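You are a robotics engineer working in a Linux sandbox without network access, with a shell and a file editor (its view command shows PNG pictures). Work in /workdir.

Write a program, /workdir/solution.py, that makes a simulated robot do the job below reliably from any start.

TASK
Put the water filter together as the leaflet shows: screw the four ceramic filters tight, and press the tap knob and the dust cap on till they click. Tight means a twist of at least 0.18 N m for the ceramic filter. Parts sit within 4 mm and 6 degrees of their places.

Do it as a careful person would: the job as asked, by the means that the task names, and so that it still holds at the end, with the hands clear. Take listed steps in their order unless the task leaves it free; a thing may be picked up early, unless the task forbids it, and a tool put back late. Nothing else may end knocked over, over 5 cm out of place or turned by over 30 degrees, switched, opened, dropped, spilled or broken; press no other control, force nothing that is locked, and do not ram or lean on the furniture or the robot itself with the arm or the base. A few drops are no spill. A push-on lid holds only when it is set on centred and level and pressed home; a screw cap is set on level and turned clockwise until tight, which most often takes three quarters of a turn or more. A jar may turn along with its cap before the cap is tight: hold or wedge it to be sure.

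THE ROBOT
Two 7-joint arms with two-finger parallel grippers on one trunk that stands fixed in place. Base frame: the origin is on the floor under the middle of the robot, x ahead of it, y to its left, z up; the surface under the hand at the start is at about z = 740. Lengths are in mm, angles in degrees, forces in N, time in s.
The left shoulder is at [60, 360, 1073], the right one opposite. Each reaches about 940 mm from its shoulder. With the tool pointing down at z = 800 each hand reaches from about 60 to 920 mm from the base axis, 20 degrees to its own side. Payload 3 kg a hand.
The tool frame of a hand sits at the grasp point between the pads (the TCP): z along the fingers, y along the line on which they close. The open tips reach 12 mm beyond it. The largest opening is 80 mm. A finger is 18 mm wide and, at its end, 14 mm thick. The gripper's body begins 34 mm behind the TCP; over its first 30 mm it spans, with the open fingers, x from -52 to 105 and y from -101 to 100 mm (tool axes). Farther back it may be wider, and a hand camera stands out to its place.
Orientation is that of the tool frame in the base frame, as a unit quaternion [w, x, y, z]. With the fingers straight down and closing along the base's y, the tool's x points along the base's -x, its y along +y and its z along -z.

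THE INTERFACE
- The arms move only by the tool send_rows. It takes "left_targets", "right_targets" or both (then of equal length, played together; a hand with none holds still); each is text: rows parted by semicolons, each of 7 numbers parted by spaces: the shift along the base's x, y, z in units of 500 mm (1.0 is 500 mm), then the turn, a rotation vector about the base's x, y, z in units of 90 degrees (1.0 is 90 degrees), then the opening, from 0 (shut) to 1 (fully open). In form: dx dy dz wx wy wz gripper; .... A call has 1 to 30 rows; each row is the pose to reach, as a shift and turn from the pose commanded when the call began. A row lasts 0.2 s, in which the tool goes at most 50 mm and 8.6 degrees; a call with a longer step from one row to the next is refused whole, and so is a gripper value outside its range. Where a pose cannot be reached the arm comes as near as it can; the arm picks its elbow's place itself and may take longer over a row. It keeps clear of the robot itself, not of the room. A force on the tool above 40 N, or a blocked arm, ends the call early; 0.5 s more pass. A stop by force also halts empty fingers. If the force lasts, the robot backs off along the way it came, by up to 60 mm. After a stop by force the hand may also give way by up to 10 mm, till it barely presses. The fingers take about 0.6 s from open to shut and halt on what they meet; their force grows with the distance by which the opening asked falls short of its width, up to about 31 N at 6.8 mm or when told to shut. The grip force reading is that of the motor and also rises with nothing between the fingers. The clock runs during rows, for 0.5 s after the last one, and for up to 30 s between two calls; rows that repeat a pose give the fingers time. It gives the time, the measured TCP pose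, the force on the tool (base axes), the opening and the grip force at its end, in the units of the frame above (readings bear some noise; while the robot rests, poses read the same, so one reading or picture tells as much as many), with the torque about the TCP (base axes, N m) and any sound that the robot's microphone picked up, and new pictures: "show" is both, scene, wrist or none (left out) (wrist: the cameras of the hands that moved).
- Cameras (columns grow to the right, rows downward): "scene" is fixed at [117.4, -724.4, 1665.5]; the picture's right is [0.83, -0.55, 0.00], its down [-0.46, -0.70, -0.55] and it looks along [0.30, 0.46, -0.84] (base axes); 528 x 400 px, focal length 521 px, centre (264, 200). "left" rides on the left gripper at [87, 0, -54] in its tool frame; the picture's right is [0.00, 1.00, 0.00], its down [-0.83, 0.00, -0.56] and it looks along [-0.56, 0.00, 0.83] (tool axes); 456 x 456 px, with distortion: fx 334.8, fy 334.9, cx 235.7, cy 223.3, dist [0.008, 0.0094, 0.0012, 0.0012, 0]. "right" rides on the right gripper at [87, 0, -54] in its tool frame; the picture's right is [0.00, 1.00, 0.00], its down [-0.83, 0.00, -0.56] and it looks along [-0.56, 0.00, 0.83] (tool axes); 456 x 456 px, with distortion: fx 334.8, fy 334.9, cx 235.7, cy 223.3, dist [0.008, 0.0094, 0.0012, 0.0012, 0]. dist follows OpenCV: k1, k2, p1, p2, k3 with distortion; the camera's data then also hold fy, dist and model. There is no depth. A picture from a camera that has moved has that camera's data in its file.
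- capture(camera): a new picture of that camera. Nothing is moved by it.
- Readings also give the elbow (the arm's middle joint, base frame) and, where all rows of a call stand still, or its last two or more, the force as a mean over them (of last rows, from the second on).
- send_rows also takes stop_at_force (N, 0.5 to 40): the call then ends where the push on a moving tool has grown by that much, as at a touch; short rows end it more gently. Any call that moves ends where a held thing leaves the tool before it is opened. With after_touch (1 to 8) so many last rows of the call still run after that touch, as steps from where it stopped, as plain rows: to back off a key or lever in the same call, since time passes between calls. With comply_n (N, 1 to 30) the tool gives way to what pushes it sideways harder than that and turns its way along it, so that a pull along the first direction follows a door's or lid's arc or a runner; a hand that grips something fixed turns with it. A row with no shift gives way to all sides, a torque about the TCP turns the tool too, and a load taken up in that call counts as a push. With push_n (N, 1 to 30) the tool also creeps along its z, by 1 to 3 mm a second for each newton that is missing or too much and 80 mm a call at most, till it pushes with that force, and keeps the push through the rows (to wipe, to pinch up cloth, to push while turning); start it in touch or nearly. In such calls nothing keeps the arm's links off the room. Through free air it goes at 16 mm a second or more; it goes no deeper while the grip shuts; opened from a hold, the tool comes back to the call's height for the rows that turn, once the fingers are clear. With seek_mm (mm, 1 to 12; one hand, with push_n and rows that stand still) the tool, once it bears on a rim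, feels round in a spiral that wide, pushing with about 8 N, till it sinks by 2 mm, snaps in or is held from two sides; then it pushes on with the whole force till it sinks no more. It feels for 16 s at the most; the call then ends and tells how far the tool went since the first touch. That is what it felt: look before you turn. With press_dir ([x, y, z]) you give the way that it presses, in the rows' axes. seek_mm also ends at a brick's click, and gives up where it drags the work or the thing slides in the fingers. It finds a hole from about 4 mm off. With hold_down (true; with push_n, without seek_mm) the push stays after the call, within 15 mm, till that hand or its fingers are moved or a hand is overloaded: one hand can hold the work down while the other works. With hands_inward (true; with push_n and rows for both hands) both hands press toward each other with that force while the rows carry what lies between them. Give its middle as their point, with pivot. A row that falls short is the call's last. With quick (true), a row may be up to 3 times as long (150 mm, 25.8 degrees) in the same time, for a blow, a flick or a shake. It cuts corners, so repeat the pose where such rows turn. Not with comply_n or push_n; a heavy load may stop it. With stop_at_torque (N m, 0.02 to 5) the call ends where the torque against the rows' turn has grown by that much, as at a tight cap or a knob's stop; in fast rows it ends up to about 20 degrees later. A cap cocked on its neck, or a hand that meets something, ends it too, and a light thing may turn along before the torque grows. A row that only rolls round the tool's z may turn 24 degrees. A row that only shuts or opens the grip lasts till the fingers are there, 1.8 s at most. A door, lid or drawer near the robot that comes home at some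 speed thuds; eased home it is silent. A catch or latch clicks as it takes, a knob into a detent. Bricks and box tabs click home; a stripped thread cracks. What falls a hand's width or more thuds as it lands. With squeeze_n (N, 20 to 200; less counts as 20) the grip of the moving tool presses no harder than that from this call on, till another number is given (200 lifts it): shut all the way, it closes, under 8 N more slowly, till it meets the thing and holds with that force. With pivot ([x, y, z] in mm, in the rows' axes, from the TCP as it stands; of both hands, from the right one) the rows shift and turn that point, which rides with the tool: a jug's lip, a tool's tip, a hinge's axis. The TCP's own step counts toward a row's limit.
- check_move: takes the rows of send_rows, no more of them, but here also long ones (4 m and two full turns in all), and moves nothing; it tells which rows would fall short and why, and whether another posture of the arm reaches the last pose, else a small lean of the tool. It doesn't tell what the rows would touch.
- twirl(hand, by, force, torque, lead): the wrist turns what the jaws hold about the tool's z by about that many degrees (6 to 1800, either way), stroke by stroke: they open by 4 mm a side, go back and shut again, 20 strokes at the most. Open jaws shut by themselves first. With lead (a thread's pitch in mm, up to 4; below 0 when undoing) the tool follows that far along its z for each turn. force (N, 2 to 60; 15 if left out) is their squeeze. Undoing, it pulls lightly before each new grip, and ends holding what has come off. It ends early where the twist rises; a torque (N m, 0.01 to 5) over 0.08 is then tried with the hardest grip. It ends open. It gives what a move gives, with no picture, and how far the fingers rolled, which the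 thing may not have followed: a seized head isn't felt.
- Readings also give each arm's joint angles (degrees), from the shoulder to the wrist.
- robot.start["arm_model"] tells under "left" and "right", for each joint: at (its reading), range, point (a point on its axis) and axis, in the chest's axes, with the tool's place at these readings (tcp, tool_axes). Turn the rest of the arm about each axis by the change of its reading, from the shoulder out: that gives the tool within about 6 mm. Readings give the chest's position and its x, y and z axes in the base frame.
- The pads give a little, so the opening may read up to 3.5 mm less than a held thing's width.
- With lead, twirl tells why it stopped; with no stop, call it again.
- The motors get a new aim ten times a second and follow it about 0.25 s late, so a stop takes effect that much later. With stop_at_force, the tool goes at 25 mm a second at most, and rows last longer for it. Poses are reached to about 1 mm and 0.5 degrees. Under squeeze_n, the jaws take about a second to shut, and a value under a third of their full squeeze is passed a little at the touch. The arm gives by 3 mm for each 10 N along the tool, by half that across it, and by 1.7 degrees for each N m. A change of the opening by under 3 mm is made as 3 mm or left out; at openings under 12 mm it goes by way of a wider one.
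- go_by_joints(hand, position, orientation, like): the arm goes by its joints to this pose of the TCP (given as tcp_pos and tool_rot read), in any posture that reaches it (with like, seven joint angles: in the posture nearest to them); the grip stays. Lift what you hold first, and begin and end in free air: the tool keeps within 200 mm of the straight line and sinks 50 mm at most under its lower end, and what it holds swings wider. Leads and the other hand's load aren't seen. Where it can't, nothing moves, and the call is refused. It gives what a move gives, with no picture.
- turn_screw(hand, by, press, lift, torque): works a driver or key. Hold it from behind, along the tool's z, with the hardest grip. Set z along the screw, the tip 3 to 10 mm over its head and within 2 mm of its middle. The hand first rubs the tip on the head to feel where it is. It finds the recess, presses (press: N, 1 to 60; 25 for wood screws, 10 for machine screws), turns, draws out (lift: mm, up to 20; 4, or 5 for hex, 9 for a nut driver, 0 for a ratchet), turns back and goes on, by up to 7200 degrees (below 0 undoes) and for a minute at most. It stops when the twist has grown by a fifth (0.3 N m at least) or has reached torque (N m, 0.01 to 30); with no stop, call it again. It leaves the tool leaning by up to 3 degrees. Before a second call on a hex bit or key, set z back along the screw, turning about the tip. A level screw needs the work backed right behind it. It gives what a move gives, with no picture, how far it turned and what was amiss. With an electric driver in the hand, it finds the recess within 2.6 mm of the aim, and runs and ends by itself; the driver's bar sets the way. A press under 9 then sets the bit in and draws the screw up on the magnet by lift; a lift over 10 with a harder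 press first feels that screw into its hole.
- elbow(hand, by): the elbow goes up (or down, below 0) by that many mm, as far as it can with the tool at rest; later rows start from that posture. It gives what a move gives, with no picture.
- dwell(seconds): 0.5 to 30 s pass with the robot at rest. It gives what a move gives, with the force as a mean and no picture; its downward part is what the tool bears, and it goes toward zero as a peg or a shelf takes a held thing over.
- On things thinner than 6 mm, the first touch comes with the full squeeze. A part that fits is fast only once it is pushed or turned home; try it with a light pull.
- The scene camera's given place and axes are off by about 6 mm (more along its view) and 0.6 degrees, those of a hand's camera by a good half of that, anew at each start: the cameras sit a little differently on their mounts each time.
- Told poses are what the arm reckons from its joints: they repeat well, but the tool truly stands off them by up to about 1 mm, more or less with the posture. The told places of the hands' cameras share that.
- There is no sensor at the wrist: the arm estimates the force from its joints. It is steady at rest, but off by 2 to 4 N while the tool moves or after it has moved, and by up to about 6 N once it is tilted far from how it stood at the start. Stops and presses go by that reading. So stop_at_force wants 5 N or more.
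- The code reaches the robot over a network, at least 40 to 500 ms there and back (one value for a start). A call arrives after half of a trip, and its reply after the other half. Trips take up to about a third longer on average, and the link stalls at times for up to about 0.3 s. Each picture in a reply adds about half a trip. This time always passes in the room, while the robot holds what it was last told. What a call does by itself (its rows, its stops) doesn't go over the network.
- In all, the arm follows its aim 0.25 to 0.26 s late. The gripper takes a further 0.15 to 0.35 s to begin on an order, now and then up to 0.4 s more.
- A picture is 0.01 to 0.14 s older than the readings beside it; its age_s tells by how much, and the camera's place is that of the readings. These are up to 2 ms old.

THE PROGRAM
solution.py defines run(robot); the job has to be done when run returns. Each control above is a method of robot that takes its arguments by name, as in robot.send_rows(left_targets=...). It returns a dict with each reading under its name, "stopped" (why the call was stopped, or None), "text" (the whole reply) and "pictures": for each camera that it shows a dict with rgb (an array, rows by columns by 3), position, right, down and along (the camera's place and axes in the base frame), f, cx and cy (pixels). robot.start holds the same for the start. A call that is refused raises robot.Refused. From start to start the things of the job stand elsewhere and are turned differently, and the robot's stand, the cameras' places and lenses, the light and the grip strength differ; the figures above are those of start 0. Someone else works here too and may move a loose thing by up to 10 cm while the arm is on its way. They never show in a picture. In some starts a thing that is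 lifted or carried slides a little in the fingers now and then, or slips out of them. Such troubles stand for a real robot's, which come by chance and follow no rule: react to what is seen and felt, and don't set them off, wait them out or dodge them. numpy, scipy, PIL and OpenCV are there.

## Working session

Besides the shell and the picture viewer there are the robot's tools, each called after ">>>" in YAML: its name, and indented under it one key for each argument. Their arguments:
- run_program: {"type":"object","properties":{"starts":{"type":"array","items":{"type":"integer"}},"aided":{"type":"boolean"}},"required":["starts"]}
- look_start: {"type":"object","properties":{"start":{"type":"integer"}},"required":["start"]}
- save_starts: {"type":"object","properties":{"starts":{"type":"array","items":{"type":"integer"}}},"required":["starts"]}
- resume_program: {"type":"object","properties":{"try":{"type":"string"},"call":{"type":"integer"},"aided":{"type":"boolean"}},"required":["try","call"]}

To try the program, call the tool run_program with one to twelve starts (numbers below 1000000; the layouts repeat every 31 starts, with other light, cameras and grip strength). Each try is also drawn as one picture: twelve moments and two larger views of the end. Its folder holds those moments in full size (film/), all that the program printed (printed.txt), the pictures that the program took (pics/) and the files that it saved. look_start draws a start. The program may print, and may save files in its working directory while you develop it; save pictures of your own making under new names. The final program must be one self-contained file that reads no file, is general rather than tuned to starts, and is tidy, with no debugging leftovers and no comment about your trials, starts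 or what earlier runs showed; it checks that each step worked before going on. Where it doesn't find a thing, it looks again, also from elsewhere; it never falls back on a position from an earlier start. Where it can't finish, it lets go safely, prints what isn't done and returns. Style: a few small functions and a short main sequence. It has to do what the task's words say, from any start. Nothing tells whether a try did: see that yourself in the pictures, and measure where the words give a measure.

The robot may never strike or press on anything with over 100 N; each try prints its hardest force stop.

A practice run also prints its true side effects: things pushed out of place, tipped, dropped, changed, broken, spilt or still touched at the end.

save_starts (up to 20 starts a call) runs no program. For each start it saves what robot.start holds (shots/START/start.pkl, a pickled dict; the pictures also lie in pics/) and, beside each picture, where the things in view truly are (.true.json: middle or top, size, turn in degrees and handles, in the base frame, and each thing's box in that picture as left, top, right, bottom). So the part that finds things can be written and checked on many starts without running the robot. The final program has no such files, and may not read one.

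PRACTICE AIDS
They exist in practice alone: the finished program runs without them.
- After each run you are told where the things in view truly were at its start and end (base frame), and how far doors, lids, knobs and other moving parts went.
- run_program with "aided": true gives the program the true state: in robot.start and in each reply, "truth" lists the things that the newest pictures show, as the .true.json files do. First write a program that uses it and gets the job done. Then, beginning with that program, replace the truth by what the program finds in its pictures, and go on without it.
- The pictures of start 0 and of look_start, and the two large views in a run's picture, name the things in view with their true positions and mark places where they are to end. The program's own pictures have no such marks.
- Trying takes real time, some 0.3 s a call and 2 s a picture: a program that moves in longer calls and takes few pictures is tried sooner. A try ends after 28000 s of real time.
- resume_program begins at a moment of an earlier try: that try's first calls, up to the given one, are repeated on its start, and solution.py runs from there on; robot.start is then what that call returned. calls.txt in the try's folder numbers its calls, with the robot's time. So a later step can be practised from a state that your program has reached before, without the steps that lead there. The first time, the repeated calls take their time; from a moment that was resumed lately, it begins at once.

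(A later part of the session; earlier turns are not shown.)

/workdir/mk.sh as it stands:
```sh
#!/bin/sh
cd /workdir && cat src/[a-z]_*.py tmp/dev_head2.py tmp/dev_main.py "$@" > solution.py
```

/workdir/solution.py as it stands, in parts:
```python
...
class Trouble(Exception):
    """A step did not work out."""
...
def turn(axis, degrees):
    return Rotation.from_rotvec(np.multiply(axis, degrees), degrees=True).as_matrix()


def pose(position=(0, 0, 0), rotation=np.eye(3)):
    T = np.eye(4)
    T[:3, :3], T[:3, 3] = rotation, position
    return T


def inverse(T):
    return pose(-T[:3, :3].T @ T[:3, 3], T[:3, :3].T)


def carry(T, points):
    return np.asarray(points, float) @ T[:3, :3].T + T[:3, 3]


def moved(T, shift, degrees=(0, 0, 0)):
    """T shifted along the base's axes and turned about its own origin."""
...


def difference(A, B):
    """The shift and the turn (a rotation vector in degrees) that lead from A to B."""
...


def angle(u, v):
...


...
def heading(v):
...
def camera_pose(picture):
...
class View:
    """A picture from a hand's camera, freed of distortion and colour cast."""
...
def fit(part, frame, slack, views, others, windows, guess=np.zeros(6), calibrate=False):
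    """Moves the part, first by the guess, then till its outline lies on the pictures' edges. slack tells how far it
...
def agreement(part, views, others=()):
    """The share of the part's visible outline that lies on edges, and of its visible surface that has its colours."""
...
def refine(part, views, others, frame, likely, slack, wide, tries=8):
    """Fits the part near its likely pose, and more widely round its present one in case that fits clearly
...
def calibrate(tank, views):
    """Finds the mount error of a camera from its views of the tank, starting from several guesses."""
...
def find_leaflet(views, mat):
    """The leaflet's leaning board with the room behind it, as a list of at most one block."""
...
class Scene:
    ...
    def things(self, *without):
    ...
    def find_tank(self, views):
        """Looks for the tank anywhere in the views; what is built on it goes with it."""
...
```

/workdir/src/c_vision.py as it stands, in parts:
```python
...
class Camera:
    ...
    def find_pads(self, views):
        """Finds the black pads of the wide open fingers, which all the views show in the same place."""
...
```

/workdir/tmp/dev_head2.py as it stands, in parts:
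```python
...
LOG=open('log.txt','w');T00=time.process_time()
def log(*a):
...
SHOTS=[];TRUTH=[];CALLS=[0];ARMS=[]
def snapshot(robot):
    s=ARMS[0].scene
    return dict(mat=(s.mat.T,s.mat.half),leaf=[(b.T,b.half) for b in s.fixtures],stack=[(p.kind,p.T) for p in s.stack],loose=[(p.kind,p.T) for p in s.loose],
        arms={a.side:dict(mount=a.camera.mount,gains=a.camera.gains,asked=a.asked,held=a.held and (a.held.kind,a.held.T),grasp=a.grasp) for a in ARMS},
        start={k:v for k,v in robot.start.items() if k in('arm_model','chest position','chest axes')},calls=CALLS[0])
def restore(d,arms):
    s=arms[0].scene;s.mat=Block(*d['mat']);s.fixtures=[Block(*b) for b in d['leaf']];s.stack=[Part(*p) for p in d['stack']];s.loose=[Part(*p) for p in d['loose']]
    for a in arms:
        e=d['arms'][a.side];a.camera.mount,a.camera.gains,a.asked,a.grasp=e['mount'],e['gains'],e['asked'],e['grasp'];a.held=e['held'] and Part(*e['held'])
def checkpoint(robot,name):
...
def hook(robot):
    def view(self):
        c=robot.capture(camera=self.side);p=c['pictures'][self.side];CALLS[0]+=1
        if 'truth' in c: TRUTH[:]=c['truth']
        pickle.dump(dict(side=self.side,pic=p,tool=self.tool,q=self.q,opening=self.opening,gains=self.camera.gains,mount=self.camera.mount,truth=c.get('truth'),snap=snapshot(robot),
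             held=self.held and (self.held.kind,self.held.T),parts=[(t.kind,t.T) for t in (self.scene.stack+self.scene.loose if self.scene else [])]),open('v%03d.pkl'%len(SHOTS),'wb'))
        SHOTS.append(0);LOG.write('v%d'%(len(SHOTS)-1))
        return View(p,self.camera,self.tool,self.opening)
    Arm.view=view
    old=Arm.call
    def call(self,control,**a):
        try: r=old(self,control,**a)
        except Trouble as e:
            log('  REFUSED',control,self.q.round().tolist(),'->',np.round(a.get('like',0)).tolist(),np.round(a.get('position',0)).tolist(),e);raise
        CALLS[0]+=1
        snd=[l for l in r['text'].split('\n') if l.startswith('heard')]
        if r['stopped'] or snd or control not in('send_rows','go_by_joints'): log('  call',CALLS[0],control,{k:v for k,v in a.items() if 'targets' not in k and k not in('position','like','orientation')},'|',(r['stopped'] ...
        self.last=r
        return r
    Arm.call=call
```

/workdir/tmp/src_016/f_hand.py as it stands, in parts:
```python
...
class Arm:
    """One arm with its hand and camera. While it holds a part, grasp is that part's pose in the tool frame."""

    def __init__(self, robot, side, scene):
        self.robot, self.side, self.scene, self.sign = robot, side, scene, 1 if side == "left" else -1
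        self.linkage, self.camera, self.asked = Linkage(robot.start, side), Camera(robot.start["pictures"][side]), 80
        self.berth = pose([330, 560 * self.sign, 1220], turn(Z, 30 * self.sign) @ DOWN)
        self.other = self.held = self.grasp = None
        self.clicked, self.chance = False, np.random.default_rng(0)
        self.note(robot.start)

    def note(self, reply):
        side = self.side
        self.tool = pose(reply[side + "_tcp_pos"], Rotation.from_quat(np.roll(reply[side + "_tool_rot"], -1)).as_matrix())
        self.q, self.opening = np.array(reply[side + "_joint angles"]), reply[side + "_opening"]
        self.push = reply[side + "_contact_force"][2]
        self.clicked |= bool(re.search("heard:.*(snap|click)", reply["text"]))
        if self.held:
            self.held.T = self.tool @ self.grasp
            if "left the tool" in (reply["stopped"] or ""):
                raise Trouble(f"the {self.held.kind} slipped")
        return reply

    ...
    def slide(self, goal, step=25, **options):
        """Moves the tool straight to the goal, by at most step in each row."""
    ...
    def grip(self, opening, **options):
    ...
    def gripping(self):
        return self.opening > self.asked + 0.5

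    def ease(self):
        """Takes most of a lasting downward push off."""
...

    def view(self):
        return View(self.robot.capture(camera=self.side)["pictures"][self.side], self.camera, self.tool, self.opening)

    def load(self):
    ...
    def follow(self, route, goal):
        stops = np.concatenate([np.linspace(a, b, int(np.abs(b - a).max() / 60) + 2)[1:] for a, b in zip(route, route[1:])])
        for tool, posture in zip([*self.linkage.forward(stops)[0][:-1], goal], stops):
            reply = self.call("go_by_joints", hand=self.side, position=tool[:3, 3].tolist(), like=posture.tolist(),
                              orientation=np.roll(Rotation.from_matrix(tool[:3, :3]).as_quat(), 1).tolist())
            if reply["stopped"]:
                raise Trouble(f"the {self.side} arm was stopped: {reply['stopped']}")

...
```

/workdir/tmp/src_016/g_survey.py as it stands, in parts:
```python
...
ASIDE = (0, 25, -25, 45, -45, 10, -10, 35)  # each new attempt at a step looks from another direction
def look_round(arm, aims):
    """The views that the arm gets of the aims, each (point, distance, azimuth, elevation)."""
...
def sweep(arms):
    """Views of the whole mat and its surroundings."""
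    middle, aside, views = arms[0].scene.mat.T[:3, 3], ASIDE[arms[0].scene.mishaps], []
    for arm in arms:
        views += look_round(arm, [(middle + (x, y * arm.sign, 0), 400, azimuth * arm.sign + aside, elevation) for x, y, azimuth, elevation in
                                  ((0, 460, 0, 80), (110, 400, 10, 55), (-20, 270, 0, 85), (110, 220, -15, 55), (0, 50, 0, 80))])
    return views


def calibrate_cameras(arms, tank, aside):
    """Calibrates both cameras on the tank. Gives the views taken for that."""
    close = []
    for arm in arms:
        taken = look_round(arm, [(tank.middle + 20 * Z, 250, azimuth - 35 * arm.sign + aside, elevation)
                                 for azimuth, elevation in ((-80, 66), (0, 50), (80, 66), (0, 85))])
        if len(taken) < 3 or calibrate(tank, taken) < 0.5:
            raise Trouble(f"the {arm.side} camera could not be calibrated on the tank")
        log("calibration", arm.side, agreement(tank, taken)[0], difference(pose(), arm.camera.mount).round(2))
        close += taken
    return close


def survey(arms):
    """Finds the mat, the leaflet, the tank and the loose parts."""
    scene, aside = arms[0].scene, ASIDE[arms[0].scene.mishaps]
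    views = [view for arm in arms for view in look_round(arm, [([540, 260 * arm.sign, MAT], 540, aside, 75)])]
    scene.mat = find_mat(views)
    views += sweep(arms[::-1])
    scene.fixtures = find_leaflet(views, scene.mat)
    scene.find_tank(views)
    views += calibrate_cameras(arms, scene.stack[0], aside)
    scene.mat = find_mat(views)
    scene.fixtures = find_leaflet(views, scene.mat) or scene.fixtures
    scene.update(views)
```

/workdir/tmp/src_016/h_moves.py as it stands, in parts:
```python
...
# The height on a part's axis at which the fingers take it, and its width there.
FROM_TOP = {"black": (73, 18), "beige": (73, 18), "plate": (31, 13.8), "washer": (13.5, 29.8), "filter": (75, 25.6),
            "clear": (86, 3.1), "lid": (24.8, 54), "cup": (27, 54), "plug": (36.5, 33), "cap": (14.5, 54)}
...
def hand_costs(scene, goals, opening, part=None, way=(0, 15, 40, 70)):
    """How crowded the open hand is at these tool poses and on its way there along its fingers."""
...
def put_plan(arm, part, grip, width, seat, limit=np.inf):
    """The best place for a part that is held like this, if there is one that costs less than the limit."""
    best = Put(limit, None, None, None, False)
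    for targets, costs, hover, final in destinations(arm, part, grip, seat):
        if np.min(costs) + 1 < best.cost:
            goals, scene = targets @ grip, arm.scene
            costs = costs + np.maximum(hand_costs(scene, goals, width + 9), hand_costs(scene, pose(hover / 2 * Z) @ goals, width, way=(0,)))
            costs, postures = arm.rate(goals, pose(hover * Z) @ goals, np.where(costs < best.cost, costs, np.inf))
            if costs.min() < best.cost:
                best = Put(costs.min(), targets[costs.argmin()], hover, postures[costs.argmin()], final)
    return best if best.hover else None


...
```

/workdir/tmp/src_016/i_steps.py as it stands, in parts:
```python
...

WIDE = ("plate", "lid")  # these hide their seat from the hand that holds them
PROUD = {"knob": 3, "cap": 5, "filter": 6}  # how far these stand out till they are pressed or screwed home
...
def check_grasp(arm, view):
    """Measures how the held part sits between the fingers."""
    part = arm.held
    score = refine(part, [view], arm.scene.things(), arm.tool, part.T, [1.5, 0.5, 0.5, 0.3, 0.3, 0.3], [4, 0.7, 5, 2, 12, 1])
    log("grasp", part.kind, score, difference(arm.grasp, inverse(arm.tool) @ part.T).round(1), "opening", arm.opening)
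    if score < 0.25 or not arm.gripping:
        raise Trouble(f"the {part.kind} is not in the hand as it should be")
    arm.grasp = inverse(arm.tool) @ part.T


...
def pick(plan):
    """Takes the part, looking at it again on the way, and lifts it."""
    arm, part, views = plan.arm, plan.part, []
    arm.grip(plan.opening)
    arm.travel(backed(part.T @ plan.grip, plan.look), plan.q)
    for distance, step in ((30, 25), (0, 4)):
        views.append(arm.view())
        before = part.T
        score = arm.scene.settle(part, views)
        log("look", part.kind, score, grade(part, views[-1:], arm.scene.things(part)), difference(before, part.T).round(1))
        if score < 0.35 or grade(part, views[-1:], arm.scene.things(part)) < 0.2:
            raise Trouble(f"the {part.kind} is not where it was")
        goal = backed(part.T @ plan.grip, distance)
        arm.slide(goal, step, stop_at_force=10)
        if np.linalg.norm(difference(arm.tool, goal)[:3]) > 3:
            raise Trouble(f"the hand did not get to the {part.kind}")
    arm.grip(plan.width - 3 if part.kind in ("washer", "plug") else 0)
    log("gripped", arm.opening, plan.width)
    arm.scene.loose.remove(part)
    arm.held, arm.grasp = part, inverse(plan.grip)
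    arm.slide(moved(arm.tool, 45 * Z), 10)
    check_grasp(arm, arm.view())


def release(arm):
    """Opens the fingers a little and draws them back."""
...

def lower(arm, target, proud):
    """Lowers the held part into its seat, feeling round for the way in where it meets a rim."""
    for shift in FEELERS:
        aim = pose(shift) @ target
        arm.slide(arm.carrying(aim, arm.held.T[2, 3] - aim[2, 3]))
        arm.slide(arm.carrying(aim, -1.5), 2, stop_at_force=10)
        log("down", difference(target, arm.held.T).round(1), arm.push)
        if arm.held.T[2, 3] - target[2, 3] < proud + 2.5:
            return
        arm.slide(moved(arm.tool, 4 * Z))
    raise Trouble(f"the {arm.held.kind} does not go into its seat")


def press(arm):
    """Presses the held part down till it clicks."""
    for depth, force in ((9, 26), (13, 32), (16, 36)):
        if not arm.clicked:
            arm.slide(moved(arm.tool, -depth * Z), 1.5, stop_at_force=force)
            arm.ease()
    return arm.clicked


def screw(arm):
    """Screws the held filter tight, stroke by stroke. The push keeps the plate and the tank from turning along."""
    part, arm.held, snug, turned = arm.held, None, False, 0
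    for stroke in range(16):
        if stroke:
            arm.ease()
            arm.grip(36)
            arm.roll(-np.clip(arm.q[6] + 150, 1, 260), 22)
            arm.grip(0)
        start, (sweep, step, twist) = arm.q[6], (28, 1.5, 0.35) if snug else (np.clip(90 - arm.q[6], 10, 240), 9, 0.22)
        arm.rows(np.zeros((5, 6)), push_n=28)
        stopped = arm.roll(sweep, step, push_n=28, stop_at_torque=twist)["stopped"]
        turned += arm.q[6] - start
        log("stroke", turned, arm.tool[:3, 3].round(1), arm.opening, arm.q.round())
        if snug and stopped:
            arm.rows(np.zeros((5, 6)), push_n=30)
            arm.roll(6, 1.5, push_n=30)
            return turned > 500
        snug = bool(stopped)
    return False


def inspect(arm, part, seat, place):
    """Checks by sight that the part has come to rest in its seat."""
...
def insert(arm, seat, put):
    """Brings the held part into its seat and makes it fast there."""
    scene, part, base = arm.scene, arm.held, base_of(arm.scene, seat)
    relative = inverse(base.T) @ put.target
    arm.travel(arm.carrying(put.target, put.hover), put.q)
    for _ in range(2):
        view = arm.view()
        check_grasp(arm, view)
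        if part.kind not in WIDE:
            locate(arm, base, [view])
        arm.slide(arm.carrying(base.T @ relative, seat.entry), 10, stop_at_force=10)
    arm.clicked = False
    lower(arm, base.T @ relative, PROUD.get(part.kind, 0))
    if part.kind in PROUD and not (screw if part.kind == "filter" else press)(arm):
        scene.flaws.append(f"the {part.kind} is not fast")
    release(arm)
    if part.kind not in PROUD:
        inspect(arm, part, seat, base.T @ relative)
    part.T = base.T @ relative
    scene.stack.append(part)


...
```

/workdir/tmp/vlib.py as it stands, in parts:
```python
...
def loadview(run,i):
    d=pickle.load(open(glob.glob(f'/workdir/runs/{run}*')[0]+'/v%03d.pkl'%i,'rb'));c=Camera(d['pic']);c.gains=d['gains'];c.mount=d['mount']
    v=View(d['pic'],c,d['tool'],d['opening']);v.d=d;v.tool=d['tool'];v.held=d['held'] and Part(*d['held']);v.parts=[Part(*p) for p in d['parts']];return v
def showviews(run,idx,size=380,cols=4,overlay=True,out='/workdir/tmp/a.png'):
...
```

```bash
cd /workdir; cat > tmp/ed.py <<'E'
def sub(f,a,b):
    f='/workdir/'+f;s=open(f).read();assert s.count(a)==1,(f,a,s.count(a));open(f,'w').write(s.replace(a,b))
def between(f,a,b,new):
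    f='/workdir/'+f;s=open(f).read();i=s.index(a);j=s.index(b,i) if b else len(s);open(f,'w').write(s[:i]+new+s[j:])
E
python3 - <<'E'
import sys;sys.path.insert(0,'tmp')
from ed import *
f='src/g_survey.py'
between(f,'def calibrate_cameras','def survey','''def calibrate(arm, tank):
    """Finds the tilt of the arm's camera from views all round the tank. Gives these views."""
    aside = ASIDE[arm.scene.mishaps] - 35 * arm.sign
    views = look_round(arm, [(tank.middle + 20 * Z, 250, azimuth + aside, elevation)
                             for azimuth, elevation in ((-80, 66), (0, 50), (80, 66), (0, 85))])
    if len(views) < 3:
        raise Trouble(f"the {arm.side} hand cannot look round the tank")
    for windows, tilting in (((12, 8, 5), False), ((8, 5, 4, 3, 2, 2, 1.5), True)):
        fit(tank, tank.T, [5, 5, 0.3, 0.1, 0.1, 5], views, (), windows, calibrate=tilting)
    log("calibration", arm.side, agreement(tank, views)[0], (arm.camera.pads - PADS).round(2), arm.camera.tilt.round(2))
    if agreement(tank, views)[0] < 0.4:
        raise Trouble(f"the {arm.side} camera could not be calibrated on the tank")
    return views


''')
sub(f,'''    scene.fixtures = find_leaflet(views, scene.mat)
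    scene.find_tank(views)
    views += calibrate_cameras(arms, scene.stack[0], aside)
''','''    for arm in arms:
        arm.camera.find_pads([view for view in views if view.camera is arm.camera])
    scene.fixtures = find_leaflet(views, scene.mat)
    scene.find_tank(views)
    views += [view for arm in arms for view in calibrate(arm, scene.stack[0])]
''')
f='src/f_hand.py'
sub(f,'''    """One arm with its hand and camera. While it holds a part, grasp is that part's pose in the tool frame."""''',
'''    """One arm with its hand and camera. While it holds a part, grasp is that part's pose in the tool frame.
    The offset brings the TCP's readings into line with the places told for the camera."""''')
sub(f,'''        self.clicked, self.chance = False, np.random.default_rng(0)
''','''        self.clicked, self.offset, self.chance = False, np.zeros(3), np.random.default_rng(0)
''')
sub(f,'''        self.tool = pose(reply[side + "_tcp_pos"], Rotation''','''        self.tool = pose(reply[side + "_tcp_pos"] + self.offset, Rotation''')
sub(f,'''        return self.opening > self.asked + 0.5''','''        return abs(self.opening - self.asked) > 0.5''')
sub(f,'''        return View(self.robot.capture(camera=self.side)["pictures"][self.side], self.camera, self.tool, self.opening)
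''','''        picture = self.robot.capture(camera=self.side)["pictures"][self.side]
        change = carry(camera_pose(picture), TCP) - self.tool[:3, 3]
        self.offset, self.tool = self.offset + change, moved(self.tool, change)
        return View(picture, self.camera, self.tool, self.opening)
''')
sub(f,'position=tool[:3, 3].tolist()','position=(tool[:3, 3] - self.offset).tolist()')
f='src/h_moves.py'
sub(f,'"washer": (13.5, 29.8)','"washer": (13, 29.8)')
sub(f,'''            costs = costs + np.maximum(hand_costs(scene, goals, width + 9), hand_costs(scene, pose(hover / 2 * Z) @ goals, width, way=(0,)))
''','''            costs = costs + np.maximum(hand_costs(scene, pose(1.5 * Z) @ goals, width + 9),
                                       hand_costs(scene, pose(hover / 2 * Z) @ goals, width, way=(0,)))
''')
f='src/i_steps.py'
sub(f,'''    """Measures how the held part sits between the fingers."""
    part = arm.held
    score = refine(part, [view], arm.scene.things(), arm.tool, part.T, [1.5, 0.5, 0.5, 0.3, 0.3, 0.3], [4, 0.7, 5, 2, 12, 1])
''','''    """Measures how the held part sits between the fingers. Most likely it has at most slid down a little."""
    part, downward = arm.held, arm.tool @ pose(rotation=turn(Y, heading(-arm.tool[2, [2, 0]])))
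    part.T = arm.tool @ arm.grasp
    score = refine(part, [view], arm.scene.things(), downward, part.T, [0.3, 0.5, 2, 0.3, 0.3, 0.3], [1.5, 0.7, 6, 2, 8, 1])
''')
sub(f,'''    arm.grip(plan.width - 3 if part.kind in ("washer", "plug") else 0)
    log("gripped", arm.opening, plan.width)
    arm.scene.loose.remove(part)
    arm.held, arm.grasp = part, inverse(plan.grip)
''','''    miss = carry(inverse(arm.tool), goal[:3, 3]) * (1, 0, 1)
    if arm.grip(plan.width - 3 if part.kind in SOFT else 0)["stopped"] or not arm.gripping:
        raise Trouble(f"the fingers did not get hold of the {part.kind}")
    log("gripped", arm.opening, plan.width, miss.round(1))
    arm.scene.loose.remove(part)
    arm.held, arm.grasp = part, pose(miss) @ inverse(plan.grip)
''')
sub(f,'''WIDE = (''','''SOFT = ("washer", "plug")
WIDE = (''')
sub(f,'''def lower(arm, target, proud):
    """Lowers the held part into its seat, feeling round for the way in where it meets a rim."""
''','''def lower(arm, target, deep):
    """Lowers the held part to less than deep above the target, feeling round for the way in where it meets a rim."""
''')
sub(f,'< proud + 2.5:','< deep:')
sub(f,'''    lower(arm, base.T @ relative, PROUD.get(part.kind, 0))
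    if part.kind in PROUD and not (screw if part.kind == "filter" else press)(arm):
        scene.flaws.append(f"the {part.kind} is not fast")
    release(arm)
    if part.kind not in PROUD:
        inspect(arm, part, seat, base.T @ relative)
    part.T = base.T @ relative
''','''    place = base.T @ relative
    lower(arm, place, (seat.entry - 6 + PROUD.get(part.kind, 0)) / 2)
    fast = part.kind in PROUD and (screw if part.kind == "filter" else press)(arm)
    release(arm)
    if not fast:
        inspect(arm, part, seat, place)
        if part.kind in PROUD and (part.kind == "filter" or not poke(arm, part)):
            scene.flaws.append(f"the {part.kind} is not fast")
    part.T = place
''')
between(f,'def press(arm)','def screw','''def press(arm, forces=(26,)):
    """Presses down, with one force after the other, till there is a click."""
    for force in forces:
        if not arm.clicked:
            arm.slide(moved(arm.tool, -15 * Z), 1, stop_at_force=force)
            arm.ease()
    return arm.clicked


def poke(arm, part):
    """Presses on the middle of the part's top with the lowest edge of the shut fingers till it clicks."""
    top = carry(part.T, part.shape.height * Z)
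    edge = arm.tool[:3, :3] @ [np.clip(-90 * arm.tool[2, 0], -8, 8), 0, 12]
    arm.grip(0)
    for height in (20, 2):
        arm.slide(pose(top + height * Z - edge, arm.tool[:3, :3]), 10, stop_at_force=10)
    press(arm, (26, 32, 38))
    arm.slide(moved(arm.tool, 20 * Z))
    return arm.clicked


''')
f='tmp/dev_head2.py'
sub(f,"dict(mount=a.camera.mount,gains","dict(pads=a.camera.pads,tilt=a.camera.tilt,gains")
sub(f,"a.camera.mount,a.camera.gains,a.asked,a.grasp=e['mount'],","a.camera.pads,a.camera.tilt,a.camera.gains,a.asked,a.grasp=e['pads'],e['tilt'],")
between(f,"    def view(self):","    old=Arm.call",'''    capture,oldview=robot.capture,Arm.view;got=[0]
    class Proxy:
        def __getattr__(s,k): return getattr(robot,k)
        def capture(s,**a): got[0]=capture(**a);return got[0]
    def view(self):
        self.robot=Proxy();v=oldview(self);c=got[0];p=c['pictures'][self.side];CALLS[0]+=1
        if 'truth' in c: TRUTH[:]=c['truth']
        pickle.dump(dict(side=self.side,pic=p,tool=self.tool,q=self.q,opening=self.opening,gains=self.camera.gains,pads=self.camera.pads,tilt=self.camera.tilt,truth=c.get('truth'),snap=snapshot(robot),
             held=self.held and (self.held.kind,self.tool@self.grasp),parts=[(t.kind,t.T) for t in (self.scene.stack+self.scene.loose if self.scene else [])]),open('v%03d.pkl'%len(SHOTS),'wb'))
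        SHOTS.append(0);LOG.write('v%d'%(len(SHOTS)-1))
        return v
    Arm.view=view
    oldcheck=check_grasp
    def check(arm,view):
        oldcheck(arm,view)
        t=[t for t in TRUTH if np.linalg.norm(t['centre']-arm.held.middle)<15]
        if t: log('     truth-est',(t[0]['centre']-arm.held.middle).round(1),'tilt',t[0]['tilt'],round(angle(arm.held.axis,Z)))
    globals()['check_grasp']=check
''')
sub('tmp/vlib.py',"c.mount=d['mount']\n","\n    if 'mount' in d: c.tilt=difference(pose(),d['mount'])[3:];c.pads=carry(inverse(d['mount']),PADS)\n    else: c.pads,c.tilt=d['pads'],d['tilt']\n")
sub('tmp/dev_main.py','cache2_','cache3_')
E
./mk.sh; python3 -m pyflakes solution.py 2>/dev/null | head; cat tmp/mocktest.py
```

```text
import runpy,sys,os,glob,json,pickle,time,traceback
sys.path.insert(0,'/workdir/tmp')
from mock import *
import vlib,t4
def one(L):
    os.makedirs(f'/tmp/mk/{L}',exist_ok=True);os.chdir(f'/tmp/mk/{L}')
    G={};exec(compile(open('/workdir/solution.py').read(),'solution.py','exec'),G)
    def survey(arms):
        sc=arms[0].scene;G['ARMS'][:]=arms;s=t4.layout(L)[0]
        sc.mat=G['Block'](s.mat.T,s.mat.half);sc.fixtures=[G['Block'](b.T,b.half) for b in s.fixtures];sc.stack=[G['Part'](p.kind,p.T) for p in s.stack];sc.loose=[G['Part'](p.kind,p.T) for p in s.loose]
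        n=lambda k,P:sum(p.kind==k for p in P)
        G['SEATS'][:]=[seat for i,seat in enumerate(G['SEATS']) if n(seat.kind,G['SEATS'][:i+1])<=n(seat.kind,sc.loose) and (seat.base=='tank' or n(seat.base,sc.loose))]
        if len(G['SEATS'])<17: print('only',len(G['SEATS']))
    G['survey']=survey;G['Arm'].view=lambda s:None;G['refine']=lambda *a,**k:.8;G['grade']=lambda *a,**k:.8;G['hook']=lambda r:None
    G['screw']=G['press']=lambda a:True;G['Scene'].update=lambda *a:None;G['checkpoint']=lambda *a:None
    m=Mock(G,L);oldpick=G['pick'];oldrel=G['release']
    def pick(plan): m.width[plan.arm.side]=plan.width;oldpick(plan)
    def rel(arm): m.width[arm.side]=0;return oldrel(arm)
    old=G['Arm'].travel
    def travel(a,goal,q):
        try: old(a,goal,q)
        except G['Trouble']:
            print('  noway',a.side,a.q.round(),a.tool[:3,3].round(),q.round(),goal[:3,3].round());pickle.dump((G['snapshot'](m),a.side,[(b.q,b.tool,b.opening) for b in G['ARMS']],goal,q),open('/tmp/mk/noway.pkl','wb'));raise
    G['Arm'].travel=travel
    G['pick']=pick;G['release']=rel;t0=time.process_time()
    G['run'](m);print('layout',L,m.n,'calls','%.0f s'%(time.process_time()-t0),flush=True)
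for L in sys.argv[1:]: one(int(L))
```

>>> run_program:
  starts: [34,32]
  aided: true

```text
start 34: the program ran to its end; ended at 1957 s after 1027 calls; force stops 0; side effects: none; picture: runs/017_start34/film.png
truly, at the start (base frame, mm): steel filter tank middle [572.0, 20.0, 819.0], turned -90.0 degrees; black cartridge middle [416.0, 42.0, 789.0], turned 162.0 degrees; beige cartridge middle [415.0, -475.0, 780.0], turned -58.0 degrees; blue filter plate middle [645.0, 197.0, 769.0], turned -95.0 degrees; red rubber washer middle [348.0, -398.0, 752.0], turned 80.0 degrees; red rubber washer middle [601.0, -367.0, 753.0], turned 133.0 degrees; red rubber washer middle [532.0, -502.0, 744.0], turned 39.0 degrees; red rubber washer middle [513.0, -421.0, 753.0], turned -136.0 degrees; clear upper tank middle [662.0, 423.0, 798.0], turned -17.0 degrees; blue filter lid middle [419.0, 303.0, 762.0], turned 162.0 degrees; white filler cup middle [360.0, 141.0, 762.0], turned 56.0 degrees; yellow felt plug middle [458.0, 590.0, 757.0], turned 87.0 degrees; red tap knob middle [653.0, -167.0, 762.0], turned 25.0 degrees; ceramic filter middle [452.0, -248.0, 767.0], turned 163.0 degrees; ceramic filter middle [513.0, -265.0, 767.0], turned 89.0 degrees; ceramic filter middle [611.0, -302.0, 767.0], turned 123.0 degrees
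truly, at the end (base frame, mm): steel filter tank middle [577.0, 25.0, 819.0], turned -92.0 degrees; black cartridge middle [595.0, 56.0, 839.0], turned -115.0 degrees; beige cartridge middle [594.0, -8.0, 839.0], turned -17.0 degrees; blue filter plate middle [554.0, -93.0, 821.0], turned 150.0 degrees; red rubber washer middle [548.0, -100.0, 753.0], turned 26.0 degrees; red rubber washer middle [557.0, -200.0, 753.0], turned -164.0 degrees; red rubber washer middle [490.0, -226.0, 753.0], turned 77.0 degrees; clear upper tank middle [662.0, 424.0, 798.0], turned -17.0 degrees; blue filter lid middle [419.0, 304.0, 762.0], turned 162.0 degrees; white filler cup middle [360.0, 142.0, 762.0], turned 56.0 degrees; yellow felt plug middle [458.0, 590.0, 757.0], turned 87.0 degrees; red tap knob middle [496.0, 28.0, 831.0], turned -154.0 degrees; ceramic filter middle [454.0, -247.0, 767.0], turned 163.0 degrees; ceramic filter middle [514.0, -267.0, 768.0], turned 89.0 degrees; ceramic filter middle [571.0, -133.0, 778.0], turned 174.0 degrees; ceramic filter middle [492.0, -343.0, 768.0], turned 145.0 degrees
Trouble: the tank is not where it was
Trouble: the black slipped
Trouble: the tank is not where it was
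Trouble: the black slipped
Trouble: the black slipped
Trouble: the washer slipped
Trouble: the washer does not sit in its seat
Trouble: the hand did not get to the washer
Trouble: the hand did not get to the washer
Trouble: the hand did not get to the washer
Trouble: the filter does not sit in its seat
Trouble: the plate is not where it was
Trouble: the filter slipped
Trouble: the filter is not where it was
Trouble: the filter is not where it was
Trouble: the filter is not where it was
Trouble: the filter is not where it was
Trouble: the filter is not where it was
Not done: too much trouble with one step; not mounted: filter, filter, filter, filter, clear, lid, cup, plug, cap

start 32: the program ran to its end; ended at 1655 s after 796 calls; force stops 0; side effects: none; picture: runs/017_start32/film.png
truly, at the start (base frame, mm): steel filter tank middle [522.0, 70.0, 819.0], turned -90.0 degrees; black cartridge middle [331.0, -198.0, 789.0], turned -69.0 degrees; beige cartridge middle [309.0, 2.0, 789.0], turned -162.0 degrees; blue filter plate middle [649.0, 257.0, 769.0], turned 177.0 degrees; red rubber washer middle [331.0, -112.0, 753.0], turned -102.0 degrees; red rubber washer middle [437.0, -469.0, 744.0], turned -19.0 degrees; red rubber washer middle [518.0, -386.0, 753.0], turned -112.0 degrees; red rubber washer middle [339.0, -353.0, 753.0], turned 66.0 degrees; clear upper tank middle [605.0, 466.0, 798.0], turned -52.0 degrees; blue filter lid middle [392.0, 360.0, 762.0], turned -90.0 degrees; white filler cup middle [378.0, 143.0, 762.0], turned 147.0 degrees; yellow felt plug middle [386.0, 509.0, 766.0], turned 158.0 degrees; red tap knob middle [387.0, -206.0, 762.0], turned -13.0 degrees; ceramic filter middle [562.0, -42.0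, 767.0], turned 11.0 degrees; ceramic filter middle [404.0, -52.0, 768.0], turned 174.0 degrees; ceramic filter middle [471.0, -94.0, 768.0], turned 176.0 degrees
truly, at the end (base frame, mm): steel filter tank middle [530.0, 78.0, 819.0], turned -92.0 degrees; blue filter plate middle [562.0, 350.0, 769.0], turned 68.0 degrees; red rubber washer middle [546.0, 389.0, 764.0], turned 143.0 degrees; red rubber washer middle [602.0, 367.0, 764.0], turned -149.0 degrees; red rubber washer middle [524.0, 333.0, 764.0], turned 11.0 degrees; clear upper tank middle [598.0, 518.0, 797.0], turned -54.0 degrees; blue filter lid middle [393.0, 361.0, 762.0], turned -90.0 degrees; yellow felt plug middle [387.0, 510.0, 766.0], turned 158.0 degrees; red tap knob middle [450.0, 80.0, 831.0], turned -141.0 degrees; ceramic filter middle [406.0, -51.0, 768.0], turned 174.0 degrees; ceramic filter middle [472.0, -93.0, 768.0], turned 176.0 degrees; ceramic filter middle [579.0, 311.0, 813.0], turned 53.0 degrees; black dust cap middle [615.0, -382.0, 759.0], turned 19.0 degrees
Trouble: the knob does not go into its seat
Trouble: the filter does not sit in its seat
Trouble: the plate is not where it was
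Trouble: the filter is not where it was
Trouble: the plate is not where it was
Trouble: the filter is not where it was
Trouble: the plate is not where it was
Trouble: the plate is not where it was
Trouble: the filter is not where it was
Not done: too much trouble with one step; not mounted: filter, filter, filter, filter, clear, lid, cup, plug, cap
```

```bash
cd /workdir; grep -v "^ *[0-9]*   call.*as much as was asked" runs/017_start34/log.txt | cut -c1-190 | sed -n 1,150p
```

```text
v0v1v2v3v4v5v6v7v8v9v10v11v12v13v14v15  18 calibration right 0.72 [ 0.87 -1.54  4.5 ] [ 0.09  0.01 -0.15]
v16v17v18v19  21 calibration left 0.59 [ 0.07 -3.06 -0.71] [-0.46  0.22  0.03]
  86 [('tank', 589, 20, 818), ('plate', 644, 198, 769), ('lid', 418, 303, 763), ('clear', 661, 423, 798), ('filter', 515, -265, 768), ('filter', 492, -343, 769), ('filter', 613, -302, 768), 
  86 leaflet [[[737.0, -33.0, 741.0], [741.0, -532.0, 741.0]]]
  86 == ('knob', 'tank', (98, 0, 64)) call 52
  90 plan knob [ 654. -167.  762.] 9.03 5.84 left 64.0 [ 54.  52.  -7.  76. -27.  46.  88.]
v20  91 look knob 0.79 0.78 [-1.3  0.5 -0.  -0.   0.   1.7]
v21  91 look knob 0.71 0.59 [-0.1  0.1  0.   0.  -0.   0.5]
  91 gripped 24.9 25.6 [ 0.1 -0.   0.4]
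v22  92 grasp knob 0.61 [-0.3  0.1 -0.7 -0.   0.  -0. ] opening 24.9
  92      truth-est [ 0.4 -0.4  0.2] tilt 90 90
  92 put 3.32 True [491.  20. 812.] [ 44.  23.  11. 127. -83.  69. -34.]
v23  94 grasp knob 0.52 [-0.1 -0.1  0.1  0.   0.   0. ] opening 24.9
  94      truth-est [0.7 0.1 0. ] tilt 0 0
  94 base tank 0.55 [-0.  0.  0.  0.  0.  0.]
v24  95 grasp knob 0.52 [-0.1  0.   0.1 -0.   0.  -0. ] opening 24.9
  95      truth-est [0.7 0.1 0.5] tilt 0 0
  95 base tank 0.38 [ 1.4 -0.  -0.  -0.   0.  -1.4]
  95 down [-0.9 -1.   2.3 -0.  -0.1 -0.1] 2.3
v25v26  95 inspect knob 0.68 [-1.3 -1.2  2.1 -1.   0.9  0.3]
  95 == ('beige', 'tank', (0, 32, 50)) call 84
  97 plan beige [ 416. -475.  780.] 3.86 2.52 right 12.0 [ -5.  -3. -13. 149.  -2.  46.  -2.]
v27  98 look beige 0.63 0.63 [-0.5 -0.   0.  -0.  -0.  -0. ]
v28  99 look beige 0.63 0.61 [-0.2  0.2  0.   0.  -0.   0. ]
  99 gripped 17.5 18 [-0.3 -0.  -0.1]
v29  99 grasp beige 0.73 [ 0.2 -0.4 -1.1  0.2 -0.   0. ] opening 17.5
  99      truth-est [-0.4 -0.5 -1.7] tilt 1 1
  99 put 1.44 True [590. -12. 798.] [27. 27.  7. 92. -2. 73.  5.]
v30 101 grasp beige 0.61 [-0.  -0.1  0.1 -0.  -0.  -0. ] opening 17.5
 101      truth-est [-0.4  0.4 -1. ] tilt 0 0
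 101 base tank 0.65 [ 0.3 -0.1 -0.   0.  -0.   0.7]
v31 101 grasp beige 0.58 [ 0.   0.1 -0.1  0.  -0.   0. ] opening 17.5
 101      truth-est [-1.2 -0.2 -1.4] tilt 0 0
 101 base tank 0.44 [-0.3 -0.2  0.  -0.   0.  -0.2]
 101 down [ 0.5 -0.1  2.1  0.   0.  -0.1] 3.9
v32v33 102 inspect beige 0.66 [ 0.3 -0.1  0.  -0.  -0.   0. ]
 102 == ('black', 'tank', (0, -32, 50)) call 110
 104 plan black [418.  42. 789.] 1.87 1.04 left 0.0 [ 26.   3.  16. 141.  -2.  35. -15.]
v34 105 look black 0.75 0.75 [-2.5 -0.7  0.  -0.  -0.   0. ]
v35 106 look black 0.66 0.54 [ 0.1 -0.   0.  -0.  -0.   0. ]
 106 gripped 17.5 18 [ 0.1 -0.  -0.2]
v36 106 grasp black 0.6 [ 0.1  0.2 -1.8 -0.1  0.1 -0. ] opening 17.5
 106      truth-est [ 0.9  0.2 -2.1] tilt 0 0
 106 put 0.74 True [591.  52. 798.] [ 22.  17.   9. 110.  -3.  53. -12.]
v37 107 grasp black 0.58 [ 1.  -0.1 -1.4  0.3  0.7 -0. ] opening 17.5
 107      truth-est [ 1.4 -0.2 -3.6] tilt 0 1
 108 base tank 0.35 [-0.2 -0.1  0.   0.  -0.   0.6]
v38 108 grasp black 0.69 [-0.   0.2  3.7 -0.4 -0.4  0. ] opening 17.5
 108      truth-est [ 1.4 -0.9 -0.1] tilt 0 0
 108 base tank 0.21 [ 0.8  0.4 -0.   0.  -0.   0.1]
 108 TROUBLE the tank is not where it was
v39 109 grasp black 0.51 [-0.  -0.2  0.   0.2 -0.  -0. ] opening 17.5
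 109      truth-est [ 1.1 -0.7  0.5] tilt 0 0
 109 down [-0.5 -0.3 -0.7 -0.1  0.   0.1]
v40v41v42 112 == ('black', 'tank', (0, -32, 50)) call 142
 113 plan black [479. 150. 789.] 1.78 0.97 left 0.0 [ 18.   2.   8. 143.  -0.  35.  -2.]
v43 114 look black 0.75 0.75 [ 0.8 -0.4  0.  -0.  -0.   0. ]
v44 115 look black 0.7 0.58 [-0.2  0.2  0.2 -0.2 -0.4 -0. ]
 115 gripped 17.5 18 [-0.1  0.   0.1]
v45 115 grasp black 0.52 [ 0.1  0.1  0.3 -0.   0.  -0. ] opening 17.5
 115      truth-est [ 1.  -0.5 -0.2] tilt 0 1
 115 put 0.66 True [590.  52. 798.] [ 17.  17.  14. 110.  -5.  53. -41.]
 116   REFUSED go_by_joints [15.0, -14.0, 11.0, 134.0, 3.0, 59.0, -6.0] -> [15.0, -14.0, 11.0, 134.0, 3.0, 59.0, -6.0] [479.0, 150.0, 1066.0] the black slipped
 116 TROUBLE the black slipped
v46v47v48 122 == ('black', 'tank', (0, -32, 50)) call 163
 125 plan black [472. 161. 789.] 1.84 1.01 left 0.0 [ 26.   0.   0. 145.  -0.  35. -33.]
v49 126 look black 0.73 0.72 [ 0.2 -0.3  0.  -0.  -0.   0. ]
v50 126 look black 0.68 0.57 [-0.1  0.2  0.2 -0.4 -0.2 -0. ]
 126 gripped 17.5 18 [-0.7 -0.  -0.1]
v51 127 grasp black 0.49 [-0.1 -0.5 -0.8  0.3 -0.1  0. ] opening 17.5
 127      truth-est [ 0.8  0.5 -1. ] tilt 0 1
 127 put 0.65 True [590.  52. 798.] [ 33.  17.  -3. 110.   1.  53. -29.]
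v52 128 grasp black 0.6 [ 1.2 -0.  -1.3 -0.2  1.7  0. ] opening 17.5
 128      truth-est [ 0.4  0.4 -2.1] tilt 1 2
 128 base tank 0.45 [-0.8  0.3  0.  -0.   0.  -0.4]
v53 129 grasp black 0.65 [ 1.3  0.1  3.1  0.1  0.5 -0. ] opening 17.5
 129      truth-est [ 1.3 -0.8  0.8] tilt 1 1
 129 base tank 0.17 [ 0.7 -0.3 -0.  -0.   0.  -0.2]
 129 TROUBLE the tank is not where it was
v54 130 grasp black 0.46 [-0.1  0.   0.1  0.1 -0.1 -0. ] opening 17.5
 130      truth-est [ 1.4 -0.3  1.2] tilt 2 0
 130 down [-0.3 -0.5 -0.5  0.2 -0.  -0.2]
v55v56v57v58v59v60v61v62v63v64v65v66v67 146 == ('black', 'tank', (0, -32, 50)) call 219
 148 plan black [480. 148. 789.] 2.1 1.32 left 0.0 [ 13.   2.  14. 143.  -1.  35. -65.]
v68 149 look black 0.72 0.72 [ 0.3  0.   0.  -0.  -0.   0. ]
v69 150 look black 0.67 0.46 [ 0.1  0.1  0.2 -0.5 -0.   0. ]
 150 gripped 17.5 18 [-0.2 -0.   0.1]
 150   REFUSED send_rows [20.0, 9.0, 6.0, 143.0, -1.0, 28.0, -65.0] -> 0 0 the black slipped
 150 TROUBLE the black slipped
v70v71v72v73v74v75v76v77v78v79v80v81v82 172 == ('black', 'tank', (0, -32, 50)) call 261
 174 plan black [476. 149. 789.] 2.04 1.16 left 0.0 [ 16.   2.  11. 143.  -1.  35. -34.]
v83 175 look black 0.72 0.72 [ 0.7 -0.7  0.  -0.  -0.  -0. ]
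v84 175 look black 0.69 0.56 [ 0. -0.  0. -0. -0. -0.]
 175 gripped 17.3 18 [ 0.6 -0.   0.4]
 175   REFUSED send_rows [16.0, 10.0, 10.0, 144.0, -4.0, 27.0, -31.0] -> 0 0 the black slipped
 175 TROUBLE the black slipped
v85v86v87v88v89v90v91v92v93v94v95v96v97 194 == ('black', 'tank', (0, -32, 50)) call 301
 196 plan black [477. 150. 789.] 1.9 1.2 left 0.0 [ 32.   2.  -5. 143.   0.  35. -19.]
v98 196 look black 0.75 0.74 [ 0.4  0.1  0.  -0.  -0.   0. ]
v99 197 look black 0.68 0.62 [ 0.2  0.1  0.4 -0.7 -0.8 -0. ]
 197 gripped 17.3 18 [ 0.4 -0.   0.7]
v100 197 grasp black 0.51 [ 0.  -0.2  0.1  0.1  0.  -0. ] opening 17.3
 197      truth-est [1.2 0.1 0.4] tilt 0 1
 197 put 1.17 True [590.  52. 798.] [ 35.  17.  -6. 110.   2.  53.  57.]
v101 199 grasp black 0.58 [-0.2 -0.   0.1  0.1 -0.1 -0. ] opening 17.3
 199      truth-est [1.4 0.6 0.3] tilt 2 0
 199 base tank 0.52 [-0.   0.2  0.  -0.  -0.   0.1]
v102 200 grasp black 0.62 [-0.1 -0.1 -0.   0.  -0.1 -0. ] opening 17.3
 200      truth-est [ 0.8 -0.2 -0.3] tilt 2 0
 200 base tank 0.37 [ 0.2  0.3  0.   0.  -0.   0.8]
 200 down [-0.3 -0.1  1.   0.1  0.   0.1] 3.5
v103v104 201 inspect black 0.67 [-0.4 -0.   0.  -0.  -0.   0. ]
 201 == ('plate', 'tank', (0, 0, 133)) call 324
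 202 plan plate [643. 197. 770.] 1.19 0.73 left 0.0 [ 16.  26.  -1. 115.   1.  39.  36.]
v105v106 203 base tank 0.46 [-0.1 -0.5 -0.  -0.   0.  -0.9]
v107 204 look plate 0.68 0.68 [ 0.5 -0.1  0.  -0.   0.  -0. ]
v108 206 look plate 0.7 0.66 [-0.1 -0.   0.3 -0.  -0.   0. ]
 206 gripped 13.7 13.8 [ 0.4 -0.  -0.2]
v109 207 grasp plate 0.37 [-2.4 -0.1  1.2  0.6 -4.3 -0.1] opening 13.7
 207      truth-est [0.9 0.2 0.8] tilt 0 4
 207 put 0.49 True [590.  20. 881.] [ 32.  22.   2. 104.  -4.  57. -30.]
v110 209 grasp plate 0.41 [-0.  -0.1 -0.   0.1 -0.   0. ] opening 13.7
 209      truth-est [ 0.5 -0.2  0.9] tilt 4 0
v111 210 grasp plate 0.42 [-0.  0.  0. -0. -0.  0.] opening 13.7
 210      truth-est [ 0.4 -0.3  0.5] tilt 4 0
 210 down [ 0.5 -0.   0.4 -0.8 -0.1 -0.1] 2.5
v112v113 212 inspect plate 0.47 [ 0.1 -0.1 -0.  -0.7  0.9 -1. ]
 212 == ('washer', 'plate', (30, 30, 11)) call 355
 213 plan washer [ 533. -502.  744.] 2.62 1.64 right 0.0 [ -4.  15. -12. 139.   7.  27.   3.]
v114 215 look washer 0.81 0.81 [-0.8 -0.  -0.  -0.  -0.   0. ]
v115 215 look washer 0.77 0.61 [-0.2  0.2 -0.  -0.  -0.   0. ]
 215 gripped 28.1 29.8 [-0.3 -0.  -0.6]
v116 215 grasp washer 0.71 [-1.6 -0.1  1.4  0.6 -0.8  0. ] opening 28.1
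 215      truth-est [-0.7  0.3  2.5] tilt 1 1
 215 put 0.73 True [619. -10. 892.] [ 29.  26.   3.  99.  -2.  56. -61.]
 216   REFUSED go_by_joints [24.0, 20.0, 0.0, 104.0, -1.0, 57.0, -51.0] -> [29.0, 23.0, 3.0, 97.0, -2.0, 61.0, -62.0] [619.0, -12.0, 1002.0] the washer slipped
 216 TROUBLE the washer slipped
v117v118v119 219 == ('washer', 'plate', (30, 30, 11)) call 380
 225 plan washer [ 515. -421.  753.] 2.58 2.04 right 0.0 [-23.   9.  14. 147.  -4.  23.  17.]
v120 226 look washer 0.84 0.84 [-1.8  0.1 -0.4 -0.6  1.3  0. ]
v121 226 look washer 0.82 0.59 [-0.  0.  0.  0.  0. -0.]
 226 gripped 28.1 29.8 [1.  0.  0.1]
v122 227 grasp washer 0.69 [-1.7  0.   1.  -0.5 -0.5 -0. ] opening 28.1
 227      truth-est [-1. -0.  2.] tilt 1 1
 227 put 0.89 True [619. -10. 892.] [ 29.  25.   3. 100.  -3.  54. -64.]
v123 228 grasp washer 0.79 [-0.   0.1 -0.  -0.  -0.  -0. ] opening 28.1
 228      truth-est [-1.  -0.3  1.7] tilt 1 0
 228 base plate 0.53 [ 2.6 -1.  -0.  -0.   0.  -1.1]
v124 228 grasp washer 0.75 [-0.1 -0.   0.1  0.   0.   0. ] opening 28.1
 228      truth-est [-0.2 -0.2  1.7] tilt 1 0
```

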